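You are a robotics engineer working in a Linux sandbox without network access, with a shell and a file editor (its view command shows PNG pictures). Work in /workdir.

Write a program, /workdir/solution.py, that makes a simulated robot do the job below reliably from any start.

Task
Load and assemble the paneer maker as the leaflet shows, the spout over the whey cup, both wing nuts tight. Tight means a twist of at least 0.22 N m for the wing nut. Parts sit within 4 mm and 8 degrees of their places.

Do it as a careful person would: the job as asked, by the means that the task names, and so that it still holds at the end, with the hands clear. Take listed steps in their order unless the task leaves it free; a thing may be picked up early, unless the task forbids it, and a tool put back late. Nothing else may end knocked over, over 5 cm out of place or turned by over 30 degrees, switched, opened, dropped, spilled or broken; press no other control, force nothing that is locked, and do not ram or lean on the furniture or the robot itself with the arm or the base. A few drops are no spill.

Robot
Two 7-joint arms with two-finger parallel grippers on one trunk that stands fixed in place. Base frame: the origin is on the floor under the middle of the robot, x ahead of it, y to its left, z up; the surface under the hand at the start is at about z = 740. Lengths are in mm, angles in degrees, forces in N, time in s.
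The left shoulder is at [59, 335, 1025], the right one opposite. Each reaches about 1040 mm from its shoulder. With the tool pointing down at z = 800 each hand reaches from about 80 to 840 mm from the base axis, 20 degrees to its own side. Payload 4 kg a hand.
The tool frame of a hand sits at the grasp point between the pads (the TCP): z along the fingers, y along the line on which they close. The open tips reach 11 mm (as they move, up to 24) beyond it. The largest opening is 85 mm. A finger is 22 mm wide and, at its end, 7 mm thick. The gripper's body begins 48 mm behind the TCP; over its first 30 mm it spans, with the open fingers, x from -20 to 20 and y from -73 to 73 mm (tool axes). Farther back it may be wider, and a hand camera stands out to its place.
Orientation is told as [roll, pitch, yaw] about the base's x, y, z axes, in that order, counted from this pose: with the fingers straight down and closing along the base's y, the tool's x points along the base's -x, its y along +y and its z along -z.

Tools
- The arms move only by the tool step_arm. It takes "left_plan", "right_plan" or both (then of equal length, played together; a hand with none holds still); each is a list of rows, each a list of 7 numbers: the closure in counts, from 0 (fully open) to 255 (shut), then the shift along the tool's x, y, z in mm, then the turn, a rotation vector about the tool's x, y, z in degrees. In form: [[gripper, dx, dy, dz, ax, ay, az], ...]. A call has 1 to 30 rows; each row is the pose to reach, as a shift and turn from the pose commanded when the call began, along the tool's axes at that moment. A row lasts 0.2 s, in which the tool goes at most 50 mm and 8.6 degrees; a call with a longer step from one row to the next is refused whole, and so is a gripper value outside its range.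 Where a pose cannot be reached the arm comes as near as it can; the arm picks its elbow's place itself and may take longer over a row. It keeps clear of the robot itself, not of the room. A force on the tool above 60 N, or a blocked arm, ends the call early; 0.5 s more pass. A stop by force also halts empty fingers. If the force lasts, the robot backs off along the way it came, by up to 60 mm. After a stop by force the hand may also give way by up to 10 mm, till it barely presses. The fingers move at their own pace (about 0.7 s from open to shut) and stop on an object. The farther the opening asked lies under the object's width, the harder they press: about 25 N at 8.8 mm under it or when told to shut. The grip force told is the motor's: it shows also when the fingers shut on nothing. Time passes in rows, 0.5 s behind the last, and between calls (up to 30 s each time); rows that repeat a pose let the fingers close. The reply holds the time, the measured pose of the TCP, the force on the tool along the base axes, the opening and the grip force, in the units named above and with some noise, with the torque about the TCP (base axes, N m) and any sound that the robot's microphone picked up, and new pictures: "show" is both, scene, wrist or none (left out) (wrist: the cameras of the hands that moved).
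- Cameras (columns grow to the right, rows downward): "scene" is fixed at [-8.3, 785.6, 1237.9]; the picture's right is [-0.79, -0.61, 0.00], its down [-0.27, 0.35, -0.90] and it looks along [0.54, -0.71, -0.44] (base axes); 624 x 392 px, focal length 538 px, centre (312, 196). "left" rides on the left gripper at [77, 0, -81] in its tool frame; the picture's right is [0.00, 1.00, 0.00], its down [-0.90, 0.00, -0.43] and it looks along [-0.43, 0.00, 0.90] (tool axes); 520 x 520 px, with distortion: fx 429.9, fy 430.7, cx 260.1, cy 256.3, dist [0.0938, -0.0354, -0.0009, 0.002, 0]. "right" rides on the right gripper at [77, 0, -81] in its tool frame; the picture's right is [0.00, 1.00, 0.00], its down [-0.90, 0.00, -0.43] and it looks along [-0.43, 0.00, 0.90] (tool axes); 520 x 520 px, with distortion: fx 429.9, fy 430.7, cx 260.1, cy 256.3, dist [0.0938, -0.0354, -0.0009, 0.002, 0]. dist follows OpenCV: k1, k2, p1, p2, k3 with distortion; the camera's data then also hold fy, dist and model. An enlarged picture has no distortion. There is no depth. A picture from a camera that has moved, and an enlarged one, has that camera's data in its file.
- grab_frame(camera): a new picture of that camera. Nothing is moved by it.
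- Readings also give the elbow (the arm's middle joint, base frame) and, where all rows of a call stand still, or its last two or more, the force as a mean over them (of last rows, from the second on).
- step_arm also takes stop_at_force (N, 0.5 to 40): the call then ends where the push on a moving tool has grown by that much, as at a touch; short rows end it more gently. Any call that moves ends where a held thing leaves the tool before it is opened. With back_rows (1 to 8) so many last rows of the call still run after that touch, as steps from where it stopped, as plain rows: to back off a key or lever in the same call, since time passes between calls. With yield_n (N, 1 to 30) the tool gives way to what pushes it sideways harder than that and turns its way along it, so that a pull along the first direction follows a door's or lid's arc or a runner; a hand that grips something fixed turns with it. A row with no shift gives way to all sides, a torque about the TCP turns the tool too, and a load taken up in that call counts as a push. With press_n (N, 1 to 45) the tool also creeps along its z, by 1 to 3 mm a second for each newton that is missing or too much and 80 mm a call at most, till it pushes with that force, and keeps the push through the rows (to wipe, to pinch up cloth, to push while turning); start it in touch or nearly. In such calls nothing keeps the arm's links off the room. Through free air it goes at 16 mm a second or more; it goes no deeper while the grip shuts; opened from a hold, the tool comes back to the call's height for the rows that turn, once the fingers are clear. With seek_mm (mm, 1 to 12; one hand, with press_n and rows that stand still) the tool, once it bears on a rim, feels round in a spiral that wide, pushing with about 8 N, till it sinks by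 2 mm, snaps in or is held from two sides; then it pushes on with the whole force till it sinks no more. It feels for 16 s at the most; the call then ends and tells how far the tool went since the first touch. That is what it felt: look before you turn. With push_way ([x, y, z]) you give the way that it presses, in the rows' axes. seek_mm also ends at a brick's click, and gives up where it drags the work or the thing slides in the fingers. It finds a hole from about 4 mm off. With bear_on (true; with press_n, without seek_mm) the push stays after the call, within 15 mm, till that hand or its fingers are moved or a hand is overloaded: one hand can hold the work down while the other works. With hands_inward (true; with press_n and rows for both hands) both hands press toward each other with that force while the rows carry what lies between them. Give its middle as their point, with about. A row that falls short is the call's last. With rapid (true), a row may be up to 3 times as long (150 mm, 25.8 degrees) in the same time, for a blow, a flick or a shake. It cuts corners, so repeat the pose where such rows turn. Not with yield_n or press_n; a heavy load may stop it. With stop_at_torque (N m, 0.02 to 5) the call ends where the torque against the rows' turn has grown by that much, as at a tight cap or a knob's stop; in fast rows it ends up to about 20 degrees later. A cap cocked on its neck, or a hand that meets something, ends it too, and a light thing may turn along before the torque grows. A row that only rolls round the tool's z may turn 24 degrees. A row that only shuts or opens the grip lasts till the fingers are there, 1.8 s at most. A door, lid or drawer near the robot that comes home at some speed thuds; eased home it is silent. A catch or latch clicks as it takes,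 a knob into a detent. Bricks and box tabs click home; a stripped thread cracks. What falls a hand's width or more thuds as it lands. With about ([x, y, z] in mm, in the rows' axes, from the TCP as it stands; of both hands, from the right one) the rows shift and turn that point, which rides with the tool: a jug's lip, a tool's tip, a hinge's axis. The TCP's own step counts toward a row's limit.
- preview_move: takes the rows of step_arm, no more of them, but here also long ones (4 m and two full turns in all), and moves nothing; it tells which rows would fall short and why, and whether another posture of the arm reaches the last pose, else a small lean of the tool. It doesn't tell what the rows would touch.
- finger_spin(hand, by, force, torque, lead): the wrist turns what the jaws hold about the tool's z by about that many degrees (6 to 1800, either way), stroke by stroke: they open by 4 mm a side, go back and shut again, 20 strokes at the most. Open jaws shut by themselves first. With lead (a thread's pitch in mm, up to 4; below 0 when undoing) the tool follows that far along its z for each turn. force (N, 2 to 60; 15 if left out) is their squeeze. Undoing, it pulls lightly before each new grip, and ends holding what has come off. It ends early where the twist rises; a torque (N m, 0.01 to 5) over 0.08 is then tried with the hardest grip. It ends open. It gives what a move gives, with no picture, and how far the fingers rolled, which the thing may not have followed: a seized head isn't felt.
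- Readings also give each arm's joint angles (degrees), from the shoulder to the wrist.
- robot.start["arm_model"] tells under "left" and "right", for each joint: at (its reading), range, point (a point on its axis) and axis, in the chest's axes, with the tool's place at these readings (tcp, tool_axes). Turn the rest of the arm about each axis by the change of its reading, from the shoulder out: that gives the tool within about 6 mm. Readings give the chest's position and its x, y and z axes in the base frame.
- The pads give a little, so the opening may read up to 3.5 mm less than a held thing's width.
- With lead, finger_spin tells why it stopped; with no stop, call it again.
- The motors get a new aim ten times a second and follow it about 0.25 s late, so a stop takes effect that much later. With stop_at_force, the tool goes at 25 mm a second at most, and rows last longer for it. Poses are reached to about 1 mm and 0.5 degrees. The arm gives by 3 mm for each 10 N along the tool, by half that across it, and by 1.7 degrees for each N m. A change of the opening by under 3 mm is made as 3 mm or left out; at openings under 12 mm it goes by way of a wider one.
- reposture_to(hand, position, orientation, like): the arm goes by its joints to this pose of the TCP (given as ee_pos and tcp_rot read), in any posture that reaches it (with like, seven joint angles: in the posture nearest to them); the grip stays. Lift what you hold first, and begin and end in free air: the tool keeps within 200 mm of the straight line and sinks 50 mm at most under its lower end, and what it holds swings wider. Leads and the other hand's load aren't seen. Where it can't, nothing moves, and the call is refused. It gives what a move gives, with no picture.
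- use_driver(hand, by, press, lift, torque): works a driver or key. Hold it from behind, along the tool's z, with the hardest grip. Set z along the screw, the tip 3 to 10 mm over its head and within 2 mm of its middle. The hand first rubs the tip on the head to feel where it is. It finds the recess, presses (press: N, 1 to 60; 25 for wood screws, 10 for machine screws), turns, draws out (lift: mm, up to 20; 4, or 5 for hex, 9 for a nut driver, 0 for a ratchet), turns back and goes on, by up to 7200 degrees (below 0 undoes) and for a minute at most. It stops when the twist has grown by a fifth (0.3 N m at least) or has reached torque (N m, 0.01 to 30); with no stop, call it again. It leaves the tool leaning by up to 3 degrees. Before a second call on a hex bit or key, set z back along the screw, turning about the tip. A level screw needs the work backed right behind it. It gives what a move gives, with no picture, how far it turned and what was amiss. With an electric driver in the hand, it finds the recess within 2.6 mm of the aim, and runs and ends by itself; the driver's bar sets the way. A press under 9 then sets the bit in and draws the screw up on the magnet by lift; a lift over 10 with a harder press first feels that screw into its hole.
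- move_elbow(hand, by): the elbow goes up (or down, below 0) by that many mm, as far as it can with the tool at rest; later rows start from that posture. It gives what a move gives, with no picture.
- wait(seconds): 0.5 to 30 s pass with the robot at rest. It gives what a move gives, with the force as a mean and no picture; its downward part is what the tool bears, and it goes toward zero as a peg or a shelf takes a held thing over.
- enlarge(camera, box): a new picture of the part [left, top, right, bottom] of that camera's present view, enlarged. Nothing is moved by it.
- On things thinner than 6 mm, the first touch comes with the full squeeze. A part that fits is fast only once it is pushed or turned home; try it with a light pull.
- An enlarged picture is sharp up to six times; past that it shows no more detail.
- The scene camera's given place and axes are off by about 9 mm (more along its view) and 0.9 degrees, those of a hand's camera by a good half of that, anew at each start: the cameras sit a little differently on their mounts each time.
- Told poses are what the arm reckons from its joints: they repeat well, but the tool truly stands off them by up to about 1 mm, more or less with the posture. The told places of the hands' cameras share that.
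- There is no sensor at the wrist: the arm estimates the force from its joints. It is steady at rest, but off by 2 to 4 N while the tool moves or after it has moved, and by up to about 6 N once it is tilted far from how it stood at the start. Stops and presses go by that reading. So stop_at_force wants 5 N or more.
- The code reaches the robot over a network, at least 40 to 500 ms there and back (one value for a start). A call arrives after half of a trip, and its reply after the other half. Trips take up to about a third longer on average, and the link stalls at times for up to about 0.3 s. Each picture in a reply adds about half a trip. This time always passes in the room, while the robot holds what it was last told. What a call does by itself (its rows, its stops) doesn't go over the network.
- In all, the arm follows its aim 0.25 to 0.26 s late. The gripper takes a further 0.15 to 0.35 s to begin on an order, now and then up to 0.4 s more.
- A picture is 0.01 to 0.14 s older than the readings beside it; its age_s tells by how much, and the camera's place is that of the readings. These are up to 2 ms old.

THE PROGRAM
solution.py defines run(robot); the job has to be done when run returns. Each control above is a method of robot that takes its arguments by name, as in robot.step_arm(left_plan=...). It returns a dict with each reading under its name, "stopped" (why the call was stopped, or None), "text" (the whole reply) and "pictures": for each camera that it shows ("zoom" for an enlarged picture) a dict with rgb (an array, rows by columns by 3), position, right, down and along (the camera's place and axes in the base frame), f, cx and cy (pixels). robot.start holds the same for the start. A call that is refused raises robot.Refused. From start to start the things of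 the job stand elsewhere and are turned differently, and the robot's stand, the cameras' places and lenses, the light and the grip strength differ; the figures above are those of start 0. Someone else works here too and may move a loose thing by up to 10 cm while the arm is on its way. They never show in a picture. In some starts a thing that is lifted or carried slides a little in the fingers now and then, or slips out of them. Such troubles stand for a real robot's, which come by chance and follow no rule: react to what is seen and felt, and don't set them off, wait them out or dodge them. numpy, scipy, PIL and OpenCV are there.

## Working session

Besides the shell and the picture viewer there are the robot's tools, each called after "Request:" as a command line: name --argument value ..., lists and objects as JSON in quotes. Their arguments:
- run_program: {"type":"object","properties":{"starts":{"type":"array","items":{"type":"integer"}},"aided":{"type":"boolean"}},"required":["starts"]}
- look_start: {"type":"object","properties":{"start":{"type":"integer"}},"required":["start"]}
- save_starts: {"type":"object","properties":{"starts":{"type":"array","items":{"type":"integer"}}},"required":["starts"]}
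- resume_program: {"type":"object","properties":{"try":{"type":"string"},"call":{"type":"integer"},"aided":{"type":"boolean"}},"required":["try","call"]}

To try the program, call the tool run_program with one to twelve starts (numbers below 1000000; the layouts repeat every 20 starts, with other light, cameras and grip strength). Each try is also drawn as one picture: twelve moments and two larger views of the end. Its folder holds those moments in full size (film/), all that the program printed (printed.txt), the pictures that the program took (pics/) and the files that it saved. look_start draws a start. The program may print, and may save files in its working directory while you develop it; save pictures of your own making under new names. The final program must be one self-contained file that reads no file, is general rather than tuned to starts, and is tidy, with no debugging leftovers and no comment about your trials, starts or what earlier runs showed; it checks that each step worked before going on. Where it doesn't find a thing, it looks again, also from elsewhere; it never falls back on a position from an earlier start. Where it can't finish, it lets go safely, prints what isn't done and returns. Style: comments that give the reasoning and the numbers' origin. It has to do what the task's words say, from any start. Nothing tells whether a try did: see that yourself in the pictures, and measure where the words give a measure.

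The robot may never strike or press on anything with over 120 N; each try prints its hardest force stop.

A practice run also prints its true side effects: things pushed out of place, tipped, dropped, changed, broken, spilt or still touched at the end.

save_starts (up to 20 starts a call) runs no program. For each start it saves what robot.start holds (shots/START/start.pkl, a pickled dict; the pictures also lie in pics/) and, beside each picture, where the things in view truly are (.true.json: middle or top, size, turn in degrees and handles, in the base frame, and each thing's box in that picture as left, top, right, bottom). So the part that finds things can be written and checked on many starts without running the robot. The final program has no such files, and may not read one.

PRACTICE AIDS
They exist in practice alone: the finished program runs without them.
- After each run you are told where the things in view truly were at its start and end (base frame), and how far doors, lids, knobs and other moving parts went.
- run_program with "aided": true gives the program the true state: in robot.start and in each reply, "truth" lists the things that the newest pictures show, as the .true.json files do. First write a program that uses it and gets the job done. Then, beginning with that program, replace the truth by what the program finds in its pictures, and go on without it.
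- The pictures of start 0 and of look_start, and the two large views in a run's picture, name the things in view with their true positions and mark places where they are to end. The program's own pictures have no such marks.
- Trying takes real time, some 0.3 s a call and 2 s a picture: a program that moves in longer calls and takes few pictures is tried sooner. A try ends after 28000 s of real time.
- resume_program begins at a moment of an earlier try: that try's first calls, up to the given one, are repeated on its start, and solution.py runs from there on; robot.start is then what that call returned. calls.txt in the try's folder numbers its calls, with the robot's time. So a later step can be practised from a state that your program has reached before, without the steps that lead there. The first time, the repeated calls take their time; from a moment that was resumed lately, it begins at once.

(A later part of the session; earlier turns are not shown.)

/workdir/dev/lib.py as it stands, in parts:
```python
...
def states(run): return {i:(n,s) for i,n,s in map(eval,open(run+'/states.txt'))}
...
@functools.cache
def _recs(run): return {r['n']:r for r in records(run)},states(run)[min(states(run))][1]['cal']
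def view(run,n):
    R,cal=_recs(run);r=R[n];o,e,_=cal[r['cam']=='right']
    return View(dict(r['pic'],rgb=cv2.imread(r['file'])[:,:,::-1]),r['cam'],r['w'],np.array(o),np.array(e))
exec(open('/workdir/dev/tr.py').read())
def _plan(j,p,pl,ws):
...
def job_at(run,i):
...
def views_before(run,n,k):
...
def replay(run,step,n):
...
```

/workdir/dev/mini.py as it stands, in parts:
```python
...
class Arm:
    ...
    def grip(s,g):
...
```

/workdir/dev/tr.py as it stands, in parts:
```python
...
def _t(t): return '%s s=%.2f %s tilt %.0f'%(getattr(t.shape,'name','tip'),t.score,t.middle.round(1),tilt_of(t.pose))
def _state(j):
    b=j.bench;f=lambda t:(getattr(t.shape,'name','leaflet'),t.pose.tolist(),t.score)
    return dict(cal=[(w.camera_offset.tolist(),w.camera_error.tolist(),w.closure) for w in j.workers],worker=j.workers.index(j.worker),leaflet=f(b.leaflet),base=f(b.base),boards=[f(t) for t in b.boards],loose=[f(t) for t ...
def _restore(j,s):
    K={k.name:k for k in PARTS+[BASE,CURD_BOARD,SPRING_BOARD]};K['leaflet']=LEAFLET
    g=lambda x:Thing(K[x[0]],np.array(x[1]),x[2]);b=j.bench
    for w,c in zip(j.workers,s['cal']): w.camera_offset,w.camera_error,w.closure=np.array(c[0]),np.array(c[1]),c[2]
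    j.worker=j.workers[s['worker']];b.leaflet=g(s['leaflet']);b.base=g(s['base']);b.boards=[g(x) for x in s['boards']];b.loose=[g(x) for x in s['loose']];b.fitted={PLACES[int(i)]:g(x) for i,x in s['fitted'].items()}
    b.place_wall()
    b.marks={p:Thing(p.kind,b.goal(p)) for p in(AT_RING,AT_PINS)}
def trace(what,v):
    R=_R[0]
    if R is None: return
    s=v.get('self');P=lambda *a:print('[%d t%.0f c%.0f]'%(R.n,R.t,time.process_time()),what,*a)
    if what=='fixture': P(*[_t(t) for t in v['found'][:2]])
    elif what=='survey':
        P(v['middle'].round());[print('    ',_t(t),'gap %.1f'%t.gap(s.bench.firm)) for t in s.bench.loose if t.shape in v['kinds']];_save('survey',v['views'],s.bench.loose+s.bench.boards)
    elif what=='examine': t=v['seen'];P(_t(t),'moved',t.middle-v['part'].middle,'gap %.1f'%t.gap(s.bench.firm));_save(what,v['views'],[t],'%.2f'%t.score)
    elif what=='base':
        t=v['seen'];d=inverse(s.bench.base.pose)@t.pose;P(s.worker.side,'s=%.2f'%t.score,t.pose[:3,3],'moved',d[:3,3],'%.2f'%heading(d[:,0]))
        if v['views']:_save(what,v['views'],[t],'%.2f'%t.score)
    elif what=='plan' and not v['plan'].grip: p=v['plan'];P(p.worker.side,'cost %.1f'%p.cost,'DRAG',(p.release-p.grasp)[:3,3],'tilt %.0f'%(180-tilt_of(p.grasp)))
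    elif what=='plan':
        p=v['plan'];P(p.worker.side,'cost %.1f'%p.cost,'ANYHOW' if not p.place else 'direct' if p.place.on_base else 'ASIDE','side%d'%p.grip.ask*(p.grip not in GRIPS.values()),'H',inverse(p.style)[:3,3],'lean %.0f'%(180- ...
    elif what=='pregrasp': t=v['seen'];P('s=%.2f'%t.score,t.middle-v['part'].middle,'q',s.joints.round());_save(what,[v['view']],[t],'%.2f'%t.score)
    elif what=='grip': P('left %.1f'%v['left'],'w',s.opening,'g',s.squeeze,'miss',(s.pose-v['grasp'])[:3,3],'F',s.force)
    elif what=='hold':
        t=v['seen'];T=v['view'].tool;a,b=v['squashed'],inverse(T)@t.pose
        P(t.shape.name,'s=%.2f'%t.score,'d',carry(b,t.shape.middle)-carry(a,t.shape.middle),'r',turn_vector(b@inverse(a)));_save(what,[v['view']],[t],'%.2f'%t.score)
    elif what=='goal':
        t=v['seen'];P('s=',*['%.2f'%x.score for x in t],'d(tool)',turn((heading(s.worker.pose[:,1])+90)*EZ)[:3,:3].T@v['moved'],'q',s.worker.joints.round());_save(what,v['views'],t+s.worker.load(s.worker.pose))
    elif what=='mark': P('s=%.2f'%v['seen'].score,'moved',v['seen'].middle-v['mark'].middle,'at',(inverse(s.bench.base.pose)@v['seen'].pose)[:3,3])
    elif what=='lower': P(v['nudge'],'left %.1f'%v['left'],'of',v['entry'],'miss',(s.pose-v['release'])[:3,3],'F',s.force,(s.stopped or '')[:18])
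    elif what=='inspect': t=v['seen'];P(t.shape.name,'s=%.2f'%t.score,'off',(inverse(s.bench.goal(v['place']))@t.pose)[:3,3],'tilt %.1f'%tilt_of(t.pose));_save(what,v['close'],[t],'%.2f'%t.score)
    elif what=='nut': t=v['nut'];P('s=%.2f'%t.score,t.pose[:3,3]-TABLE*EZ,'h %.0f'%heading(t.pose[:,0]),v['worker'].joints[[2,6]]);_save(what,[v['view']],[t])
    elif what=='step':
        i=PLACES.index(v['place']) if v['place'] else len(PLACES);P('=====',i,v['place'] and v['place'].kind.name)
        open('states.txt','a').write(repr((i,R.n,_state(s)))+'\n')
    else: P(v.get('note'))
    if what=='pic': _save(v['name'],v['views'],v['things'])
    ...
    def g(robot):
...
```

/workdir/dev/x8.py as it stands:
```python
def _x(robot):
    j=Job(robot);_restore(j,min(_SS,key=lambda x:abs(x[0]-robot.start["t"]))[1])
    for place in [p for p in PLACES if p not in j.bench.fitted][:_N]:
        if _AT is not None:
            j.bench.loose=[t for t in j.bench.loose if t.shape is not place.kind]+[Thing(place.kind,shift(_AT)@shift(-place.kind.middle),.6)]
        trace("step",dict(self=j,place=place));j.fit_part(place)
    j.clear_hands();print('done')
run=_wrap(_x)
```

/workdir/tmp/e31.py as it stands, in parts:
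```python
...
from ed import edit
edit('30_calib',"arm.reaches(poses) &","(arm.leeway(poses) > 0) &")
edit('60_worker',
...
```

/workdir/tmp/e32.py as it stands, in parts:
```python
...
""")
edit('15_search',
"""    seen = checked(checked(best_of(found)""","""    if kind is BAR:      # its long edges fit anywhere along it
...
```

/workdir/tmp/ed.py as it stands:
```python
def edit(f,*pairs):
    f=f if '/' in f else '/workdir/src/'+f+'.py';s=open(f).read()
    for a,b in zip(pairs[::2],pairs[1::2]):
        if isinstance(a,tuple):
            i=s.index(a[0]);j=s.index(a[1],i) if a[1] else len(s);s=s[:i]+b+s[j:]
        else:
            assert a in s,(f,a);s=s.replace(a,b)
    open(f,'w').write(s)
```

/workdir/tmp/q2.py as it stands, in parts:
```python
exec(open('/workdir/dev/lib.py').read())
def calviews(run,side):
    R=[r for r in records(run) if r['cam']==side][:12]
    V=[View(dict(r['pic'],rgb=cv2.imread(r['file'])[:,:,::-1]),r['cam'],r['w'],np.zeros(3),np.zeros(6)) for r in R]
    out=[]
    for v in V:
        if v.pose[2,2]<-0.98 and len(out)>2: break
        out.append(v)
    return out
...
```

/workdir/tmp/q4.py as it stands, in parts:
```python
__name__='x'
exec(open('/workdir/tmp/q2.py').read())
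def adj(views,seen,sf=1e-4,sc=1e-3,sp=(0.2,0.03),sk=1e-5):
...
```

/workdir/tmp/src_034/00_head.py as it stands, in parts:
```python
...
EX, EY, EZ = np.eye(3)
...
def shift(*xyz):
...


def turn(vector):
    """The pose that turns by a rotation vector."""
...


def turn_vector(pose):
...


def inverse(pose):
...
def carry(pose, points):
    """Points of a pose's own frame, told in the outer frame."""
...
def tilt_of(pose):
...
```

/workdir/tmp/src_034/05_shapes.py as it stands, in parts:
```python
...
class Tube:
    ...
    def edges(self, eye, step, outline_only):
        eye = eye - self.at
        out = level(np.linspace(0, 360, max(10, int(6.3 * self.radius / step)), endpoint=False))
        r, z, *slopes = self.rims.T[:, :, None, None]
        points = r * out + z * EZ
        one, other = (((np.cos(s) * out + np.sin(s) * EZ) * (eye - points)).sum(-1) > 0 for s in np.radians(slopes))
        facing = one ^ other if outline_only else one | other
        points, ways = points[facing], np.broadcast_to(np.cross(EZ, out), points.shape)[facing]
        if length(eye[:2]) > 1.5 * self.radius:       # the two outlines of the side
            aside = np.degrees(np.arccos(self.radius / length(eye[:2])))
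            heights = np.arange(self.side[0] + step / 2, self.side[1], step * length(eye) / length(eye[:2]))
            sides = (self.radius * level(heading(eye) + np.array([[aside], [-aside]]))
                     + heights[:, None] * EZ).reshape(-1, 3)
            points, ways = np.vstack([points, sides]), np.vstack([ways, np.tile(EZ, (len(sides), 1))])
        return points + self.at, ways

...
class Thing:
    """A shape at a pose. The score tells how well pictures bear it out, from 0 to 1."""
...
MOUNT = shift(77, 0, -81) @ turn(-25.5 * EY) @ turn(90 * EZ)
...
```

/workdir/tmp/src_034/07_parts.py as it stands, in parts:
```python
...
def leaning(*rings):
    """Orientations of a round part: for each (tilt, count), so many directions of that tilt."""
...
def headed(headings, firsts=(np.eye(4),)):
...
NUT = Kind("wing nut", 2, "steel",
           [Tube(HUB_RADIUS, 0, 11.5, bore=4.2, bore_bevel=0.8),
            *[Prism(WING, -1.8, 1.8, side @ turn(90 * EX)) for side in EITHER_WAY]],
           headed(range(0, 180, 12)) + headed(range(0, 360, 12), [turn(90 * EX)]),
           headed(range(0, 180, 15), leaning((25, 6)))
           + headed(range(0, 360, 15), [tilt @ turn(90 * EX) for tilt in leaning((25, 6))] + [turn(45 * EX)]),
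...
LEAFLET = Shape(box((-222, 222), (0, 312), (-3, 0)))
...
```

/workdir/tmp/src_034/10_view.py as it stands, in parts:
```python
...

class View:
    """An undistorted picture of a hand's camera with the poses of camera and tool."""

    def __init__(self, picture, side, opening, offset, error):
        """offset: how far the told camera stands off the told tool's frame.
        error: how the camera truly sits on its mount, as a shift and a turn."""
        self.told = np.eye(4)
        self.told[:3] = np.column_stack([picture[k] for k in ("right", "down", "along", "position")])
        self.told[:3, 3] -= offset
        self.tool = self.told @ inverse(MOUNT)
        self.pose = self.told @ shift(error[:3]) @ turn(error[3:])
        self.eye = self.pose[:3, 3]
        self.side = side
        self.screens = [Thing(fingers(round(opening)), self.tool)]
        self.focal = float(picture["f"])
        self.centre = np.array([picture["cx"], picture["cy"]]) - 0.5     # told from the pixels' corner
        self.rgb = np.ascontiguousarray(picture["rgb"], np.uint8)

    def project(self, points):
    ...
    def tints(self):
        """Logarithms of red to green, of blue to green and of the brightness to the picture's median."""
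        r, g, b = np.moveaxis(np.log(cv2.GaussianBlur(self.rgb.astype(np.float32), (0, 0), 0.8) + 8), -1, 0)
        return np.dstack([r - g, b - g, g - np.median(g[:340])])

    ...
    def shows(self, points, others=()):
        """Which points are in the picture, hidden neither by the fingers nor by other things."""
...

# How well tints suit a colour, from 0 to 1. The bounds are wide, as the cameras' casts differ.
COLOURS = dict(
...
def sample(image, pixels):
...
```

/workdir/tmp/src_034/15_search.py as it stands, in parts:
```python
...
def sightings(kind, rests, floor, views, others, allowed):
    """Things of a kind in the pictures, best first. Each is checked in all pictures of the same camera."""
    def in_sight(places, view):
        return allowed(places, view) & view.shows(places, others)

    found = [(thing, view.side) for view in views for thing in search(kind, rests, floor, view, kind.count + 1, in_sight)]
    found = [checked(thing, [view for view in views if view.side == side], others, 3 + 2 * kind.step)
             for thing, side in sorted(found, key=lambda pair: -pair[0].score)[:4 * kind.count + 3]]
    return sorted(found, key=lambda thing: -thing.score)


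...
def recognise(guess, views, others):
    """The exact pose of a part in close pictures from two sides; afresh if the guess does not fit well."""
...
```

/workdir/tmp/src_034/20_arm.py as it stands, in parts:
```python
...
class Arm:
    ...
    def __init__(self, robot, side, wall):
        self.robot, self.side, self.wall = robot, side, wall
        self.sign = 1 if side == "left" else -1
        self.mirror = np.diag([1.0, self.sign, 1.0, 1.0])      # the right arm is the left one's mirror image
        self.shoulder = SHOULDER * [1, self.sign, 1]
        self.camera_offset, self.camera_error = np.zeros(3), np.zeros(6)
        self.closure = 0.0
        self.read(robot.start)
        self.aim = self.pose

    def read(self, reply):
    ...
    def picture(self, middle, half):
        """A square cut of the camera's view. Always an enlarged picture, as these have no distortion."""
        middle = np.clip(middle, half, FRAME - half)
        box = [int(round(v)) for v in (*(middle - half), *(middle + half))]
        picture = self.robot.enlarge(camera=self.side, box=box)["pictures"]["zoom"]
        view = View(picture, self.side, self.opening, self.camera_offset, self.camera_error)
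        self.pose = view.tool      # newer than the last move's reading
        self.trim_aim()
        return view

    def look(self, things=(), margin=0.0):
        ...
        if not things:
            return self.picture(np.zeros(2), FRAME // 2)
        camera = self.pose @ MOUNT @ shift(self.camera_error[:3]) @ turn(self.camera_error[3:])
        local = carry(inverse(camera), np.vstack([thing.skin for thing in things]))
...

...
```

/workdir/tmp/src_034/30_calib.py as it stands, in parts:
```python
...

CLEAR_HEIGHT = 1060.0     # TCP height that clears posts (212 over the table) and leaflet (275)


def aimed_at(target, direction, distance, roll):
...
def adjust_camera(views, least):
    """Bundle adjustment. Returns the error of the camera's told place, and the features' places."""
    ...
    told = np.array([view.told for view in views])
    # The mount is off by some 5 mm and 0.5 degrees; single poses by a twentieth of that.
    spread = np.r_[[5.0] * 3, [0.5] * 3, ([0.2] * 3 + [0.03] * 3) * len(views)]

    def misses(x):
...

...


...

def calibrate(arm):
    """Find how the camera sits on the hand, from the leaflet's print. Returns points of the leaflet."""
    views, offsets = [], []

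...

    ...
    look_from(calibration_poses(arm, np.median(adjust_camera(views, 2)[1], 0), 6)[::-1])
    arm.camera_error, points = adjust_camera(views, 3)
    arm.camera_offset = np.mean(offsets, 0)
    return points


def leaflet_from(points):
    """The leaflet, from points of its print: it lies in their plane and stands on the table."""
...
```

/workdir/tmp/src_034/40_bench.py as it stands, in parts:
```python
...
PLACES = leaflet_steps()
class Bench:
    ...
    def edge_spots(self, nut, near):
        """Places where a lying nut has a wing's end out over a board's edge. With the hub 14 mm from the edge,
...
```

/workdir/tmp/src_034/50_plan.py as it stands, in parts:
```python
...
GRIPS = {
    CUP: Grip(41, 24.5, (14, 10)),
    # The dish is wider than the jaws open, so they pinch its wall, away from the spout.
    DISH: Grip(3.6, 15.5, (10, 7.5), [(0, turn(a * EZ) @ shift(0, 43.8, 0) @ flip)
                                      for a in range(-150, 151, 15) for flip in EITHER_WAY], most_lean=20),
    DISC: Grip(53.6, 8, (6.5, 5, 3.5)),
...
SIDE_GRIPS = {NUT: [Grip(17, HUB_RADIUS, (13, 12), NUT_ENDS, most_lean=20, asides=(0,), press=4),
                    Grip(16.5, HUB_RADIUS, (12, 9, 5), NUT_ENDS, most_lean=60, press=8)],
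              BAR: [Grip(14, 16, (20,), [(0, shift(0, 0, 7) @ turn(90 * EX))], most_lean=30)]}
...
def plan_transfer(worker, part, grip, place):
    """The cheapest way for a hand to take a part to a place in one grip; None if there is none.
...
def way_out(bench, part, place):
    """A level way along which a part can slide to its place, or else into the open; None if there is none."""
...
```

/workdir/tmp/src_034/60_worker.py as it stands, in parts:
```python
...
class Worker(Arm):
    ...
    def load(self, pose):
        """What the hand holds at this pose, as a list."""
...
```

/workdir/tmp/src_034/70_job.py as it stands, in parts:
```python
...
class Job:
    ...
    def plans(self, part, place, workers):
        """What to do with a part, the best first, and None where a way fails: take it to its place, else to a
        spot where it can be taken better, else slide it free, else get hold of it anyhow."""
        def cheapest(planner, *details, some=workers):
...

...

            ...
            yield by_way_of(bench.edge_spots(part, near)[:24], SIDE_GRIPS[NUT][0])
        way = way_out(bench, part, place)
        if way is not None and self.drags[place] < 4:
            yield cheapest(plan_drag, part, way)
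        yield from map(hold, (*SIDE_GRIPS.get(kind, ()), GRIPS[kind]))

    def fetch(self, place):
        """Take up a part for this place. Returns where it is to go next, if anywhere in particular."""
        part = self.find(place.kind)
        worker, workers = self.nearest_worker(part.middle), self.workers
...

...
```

View /workdir/tmp/m.png

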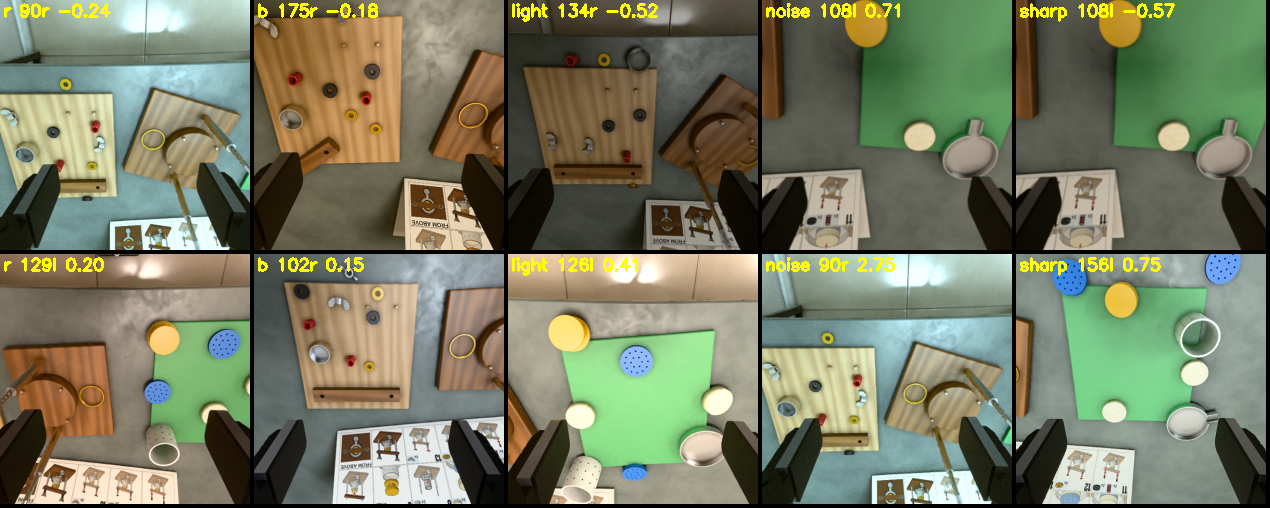

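```bash
cd /workdir && export OMP_NUM_THREADS=1 OPENBLAS_NUM_THREADS=1 && cat > tmp/e1.py <<'E'
import sys;sys.path.insert(0,'/workdir/tmp')
from ed import edit
edit('10_view',
 ('class View:','        self.eye = '),'''class Camera:
    """How a hand's camera differs from its figures."""

    def __init__(self, offset=(0, 0, 0), advance=0.0, error=np.zeros(6), cast=(0, 0)):
        """offset: how far the frame that the camera is told in stands off the one that the tool is told in.
        advance: how much farther along its view it is told than MOUNT says.
        error: how it truly sits off its told place, as a shift and a turn. cast: the tint that it adds."""
        self.offset = np.array(offset, float)
        self.mount = MOUNT @ shift(0, 0, advance)
        self.error = shift(error[:3]) @ turn(error[3:])
        self.cast = np.array([*cast, 0], np.float32)


class View:
    """An undistorted picture of a hand's camera with the poses of camera and tool."""

    def __init__(self, picture, camera, opening):
        self.camera = camera
        self.told = np.eye(4)
        self.told[:3] = np.column_stack([picture[k] for k in ("right", "down", "along", "position")])
        self.told[:3, 3] -= camera.offset
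        self.tool = self.told @ inverse(camera.mount)
        self.pose = self.told @ camera.error
''',
 '        self.side = side\n','',
 'return np.dstack([r - g, b - g, g - np.median(g[:340])])','return np.dstack([r - g, b - g, g - np.median(g[:340])]) - self.camera.cast',
 'The bounds are wide, as the cameras\' casts differ.','The bounds are wide, as gloss and shade change a tint.')
edit('15_search','(thing, view.side) for view','(thing, view.camera) for view','view.side == side]','view.camera is camera]','for thing, side in sorted','for thing, camera in sorted')
edit('20_arm','self.camera_offset, self.camera_error = np.zeros(3), np.zeros(6)','self.camera = Camera()',
 'View(picture, self.side, self.opening, self.camera_offset, self.camera_error)','View(picture, self.camera, self.opening)',
 'self.pose @ MOUNT @ shift(self.camera_error[:3]) @ turn(self.camera_error[3:])','self.pose @ self.camera.mount @ self.camera.error')
edit('30_calib',
 '''    # The mount is off by some 5 mm and 0.5 degrees; single poses by a twentieth of that.
    spread = np.r_[[5.0] * 3,''','''    # The mount is off by some 5 mm, more along its view, and 0.5 degrees; single poses by a twentieth of that.
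    spread = np.r_[5.0, 5.0, 10.0,''',
 'Find how the camera sits on the hand, from the leaflet\'s print. Returns points of the leaflet.','Find how the camera sits on the hand and how it tints, from the leaflet. Returns points of its print.',
 ('    arm.camera_error, points =','    return points'),'''    error, points = adjust_camera(views, 3)
    rates = np.vstack([np.column_stack([np.eye(3), view.told[:3, 2]]) for view in views])
    *offset, advance = np.linalg.lstsq(rates, np.ravel(offsets), rcond=None)[0]
    arm.camera = Camera(offset, advance, error, colour_cast(leaflet_from(points), views))
''',
 'def calibrate(arm):','''def colour_cast(leaflet, views):
    """How far the leaflet's tint is off its own. Only its darker half counts, as bare paper may be overexposed."""
    tints = np.vstack([sample(view.tints, view.project(leaflet.skin)[None])[0][view.shows(leaflet.skin)] for view in views])
    return np.median(tints[tints[:, 2] <= np.median(tints[:, 2]), :2], 0) - LEAFLET_TINT


def calibrate(arm):''',
 'and leaflet (275)\n','and leaflet (275)\nLEAFLET_TINT = 0.0, 0.0      # as View.tints has it for a neutral camera\n')
edit('70_job',
 ('        way = way_out(bench, part, place)\n','\n    def fetch'),'''        yield from map(hold, (*SIDE_GRIPS.get(kind, ()), GRIPS[kind]))
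        way = way_out(bench, part, place)
        if way is not None and self.drags[place] < 4:
            yield cheapest(plan_drag, part, way)
''',
 'spot where it can be taken better, else slide it free, else get hold of it anyhow."""','spot where it can be taken better, else get hold of it anyhow, else slide it free, which may tip it."""')
edit('/workdir/dev/tr.py','(w.camera_offset.tolist(),w.camera_error.tolist(),w.closure)','(w.camera.offset.tolist(),np.r_[w.camera.error[:3,3],turn_vector(w.camera.error)].tolist(),w.closure,float((inverse(MOUNT)@w.camera.mount)[2,3]),w.camera.cast[:2].tolist())',
 'w.camera_offset,w.camera_error,w.closure=np.array(c[0]),np.array(c[1]),c[2]','w.camera,w.closure=_cam(c),c[2]',
 'def _restore(','def _cam(c): return Camera(c[0],c[3] if len(c)>3 else 0,np.array(c[1]),c[4] if len(c)>3 else (0,0))\ndef _restore(')
edit('/workdir/dev/lib.py',"states(run)[min(states(run))][1]['cal']","[_cam(c) for c in states(run)[min(states(run))][1]['cal']]","o,e,_=cal[r['cam']=='right']","c=cal[r['cam']=='right']","r['cam'],r['w'],np.array(o),np.array(e))","c,r['w'])")
edit('/workdir/tmp/q2.py',"r['cam'],r['w'],np.zeros(3),np.zeros(6))","Camera(),r['w'])")
E
python tmp/e1.py; grep -n "\.side\b" src/*.py | grep -v "self.side" ; cat > tmp/q3.py <<'E'
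__name__='x'
exec(open('/workdir/tmp/q2.py').read())
print(len(LEAFLET.skin))
rows=pickle.load(open('tmp/cast.pkl','rb'));out=[]
for k,i,_,O in rows[:50]+[(90,0,0,None),(90,1,0,None)]:
    run=[r for r in sorted(glob.glob('/workdir/runs/0*_start%d'%k)) if k==90 or os.path.exists(r+'/states.txt') and 0 in states(r)][-1]
    V=calviews(run,('left','right')[i])
    try: L=job_at(run,0).bench.leaflet
    except Exception: L=leaflet_from(adjust_camera(V,3)[1])
    c=colour_cast(L,V)
    W=[copy.copy(v) for v in V]
    for w in W: w.rgb=np.clip(w.rgb*1.3,0,255).astype('u1')
    out.append((k,i,c,colour_cast(L,W),O))
C=np.array([o[2] for o in out[:-2]]);B=np.array([o[3] for o in out[:-2]]);O=np.array([o[4] for o in out[:-2]]);s=np.array([o[1] for o in out[:-2]])
print('mean',C.mean(0),C.std(0),'bright',(B-C).mean(0),(B-C).min(0),(B-C).max(0))
D=O-C[:,None];print('green',O[s==0,1].std(0),D[s==0,1].std(0),'wood',O[s==1,1].std(0),D[s==1,1].std(0),O[s==1,1].mean(0))
print(out[-2][2:4],out[-1][2:4])
E
python tmp/q3.py | grep -v count
```

```text
128
mean [-0.01 -0.13] [0.04 0.04] bright [-0. -0.] [-0.01 -0.01] [0.   0.01]
green [0.04 0.04] [0.02 0.01] wood [0.03 0.04] [0.02 0.02] [ 0.22 -0.35]
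(array([-0.03, -0.08]), array([-0.03, -0.08])) (array([-0.25, -0.01]), array([-0.26, -0.01]))
```

```bash
cd /workdir && export OMP_NUM_THREADS=1 OPENBLAS_NUM_THREADS=1 && cat > tmp/e1.py <<'E'
import sys;sys.path.insert(0,'/workdir/tmp')
from ed import edit
edit('30_calib',('    tints = np.vstack([sample(view.tints, view.project(leaflet.skin)','    return np.median(tints'),
'''    face = carry(leaflet.pose, list(itertools.product(range(-200, 201, 6), range(20, 291, 6), [0])))
    tints = np.vstack([sample(view.tints, view.project(face)[None])[0][view.shows(face)] for view in views])
''')
E
python tmp/e1.py; python tmp/q3.py | grep -v count
cat > tmp/q1.py <<'E'
exec(open('/workdir/dev/lib.py').read())
run='/workdir/runs/034_start88'
NUT.spills+=headed(range(0,180,15),[turn(180*EX)])
def show(j,p):
    for k,P in enumerate(j.plans(p,PLACES[16],j.workers)):
        print('  ',k,P and (round(P.cost,1),P.grip and P.grip.width,'tilts %.0f %.0f'%(180-tilt_of(P.grasp),180-tilt_of(P.release)),P.sweep))
for n in (506,516):
    j,p=replay(run,16,n);print(_t(p));show(j,p)
V=views_before(run,545,2)
p2=recognise(Thing(NUT,shift(300,-344,746)),V,[]);print(_t(p2))
j.bench.loose=[p2];show(j,p2)
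near=np.array([400,-200,800.])
for g in (GRIPS[NUT],):
  for spot in j.bench.edge_spots(p2,near)[:24]:
    P=plan_transfer(j.workers[1],p2,g,spot)
    if P: print('edge',round(P.cost,1),'tilts %.0f %.0f'%(180-tilt_of(P.grasp),180-tilt_of(P.release)))
E
python tmp/q1.py
```

```text
128
mean [ 0.06 -0.12] [0.03 0.04] bright [-0.02  0.03] [-0.06  0.  ] [0.01 0.15]
green [0.04 0.04] [0.02 0.01] wood [0.03 0.04] [0.01 0.02] [ 0.22 -0.35]
(array([ 0.04, -0.08]), array([ 0.03, -0.06])) (array([-0.13, -0.01]), array([-0.02, -0.  ]))
wing nut s=0.50 [ 316.  -353.1  747.9] tilt 91
   0 None
   1 None
   2 None
   3 None
   4 (np.float64(15.9), 16.5, 'tilts 49 49', 6.0)
   5 (np.float64(13.7), 39.6, 'tilts 14 14', 5.0)
   6 (np.float64(0.6), None, 'tilts 30 30', 0.0)
wing nut s=0.57 [ 311.7 -346.9  745.9] tilt 126
   0 None
   1 None
   2 None
   3 None
   4 (np.float64(13.3), 16.5, 'tilts 29 29', 6.0)
   5 None
   6 (np.float64(0.6), None, 'tilts 30 30', 0.0)
wing nut s=0.51 [ 300.6 -343.9  749.8] tilt 180
   0 None
   1 None
   2 None
   3 None
   4 None
   5 None
   6 (np.float64(0.6), None, 'tilts 30 30', 0.0)
```

```bash
cd /workdir && export OMP_NUM_THREADS=1 OPENBLAS_NUM_THREADS=1 && cat > tmp/e1.py <<'E'
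import sys;sys.path.insert(0,'/workdir/tmp')
from ed import edit
edit('30_calib','tints[:, 2] <= np.median(tints[:, 2])','tints[:, 2] <= np.percentile(tints[:, 2], 25)','Only its darker half counts','Only its darkest quarter counts')
edit('07_parts','headed(range(0, 180, 15), leaning((25, 6)))\n','headed(range(0, 180, 15), leaning((25, 6), (180, 1)))\n')
E
python tmp/e1.py; python tmp/q3.py | grep -v count; sed -i 's/np.median(tints\[tints\[:, 2\] <= np.percentile(tints\[:, 2\], 25), :2\], 0)/tints[tints[:, 2] <= np.percentile(tints[:, 2], 25), :2].mean(0)/' src/30_calib.py;  python tmp/q3.py | grep -v count
```

```text
128
mean [ 0.14 -0.22] [0.03 0.04] bright [-0.01  0.01] [-0.1  -0.01] [0.  0.1]
green [0.04 0.04] [0.03 0.01] wood [0.03 0.04] [0.01 0.02] [ 0.22 -0.35]
(array([ 0.1 , -0.15]), array([ 0.1 , -0.14])) (array([-0.11, -0.11]), array([-0.09, -0.08]))
128
mean [ 0.13 -0.28] [0.03 0.05] bright [-0. -0.] [-0.05 -0.02] [0.   0.06]
green [0.04 0.04] [0.02 0.02] wood [0.03 0.04] [0.01 0.03] [ 0.22 -0.35]
(array([ 0.1 , -0.21]), array([ 0.1 , -0.21])) (array([-0.11, -0.17]), array([-0.1 , -0.16]))
```

```bash
cd /workdir && sed -i 's/^LEAFLET_TINT = .*/LEAFLET_TINT = 0.13, -0.28      # of its dark print, as View.tints has it for an average camera/' src/30_calib.py && ./build.sh dev/rec.py dev/tr.py && grep -n "camera_error\|camera_offset" solution.py dev/x8.py tmp/mc.py
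```

```text
(no output)
```

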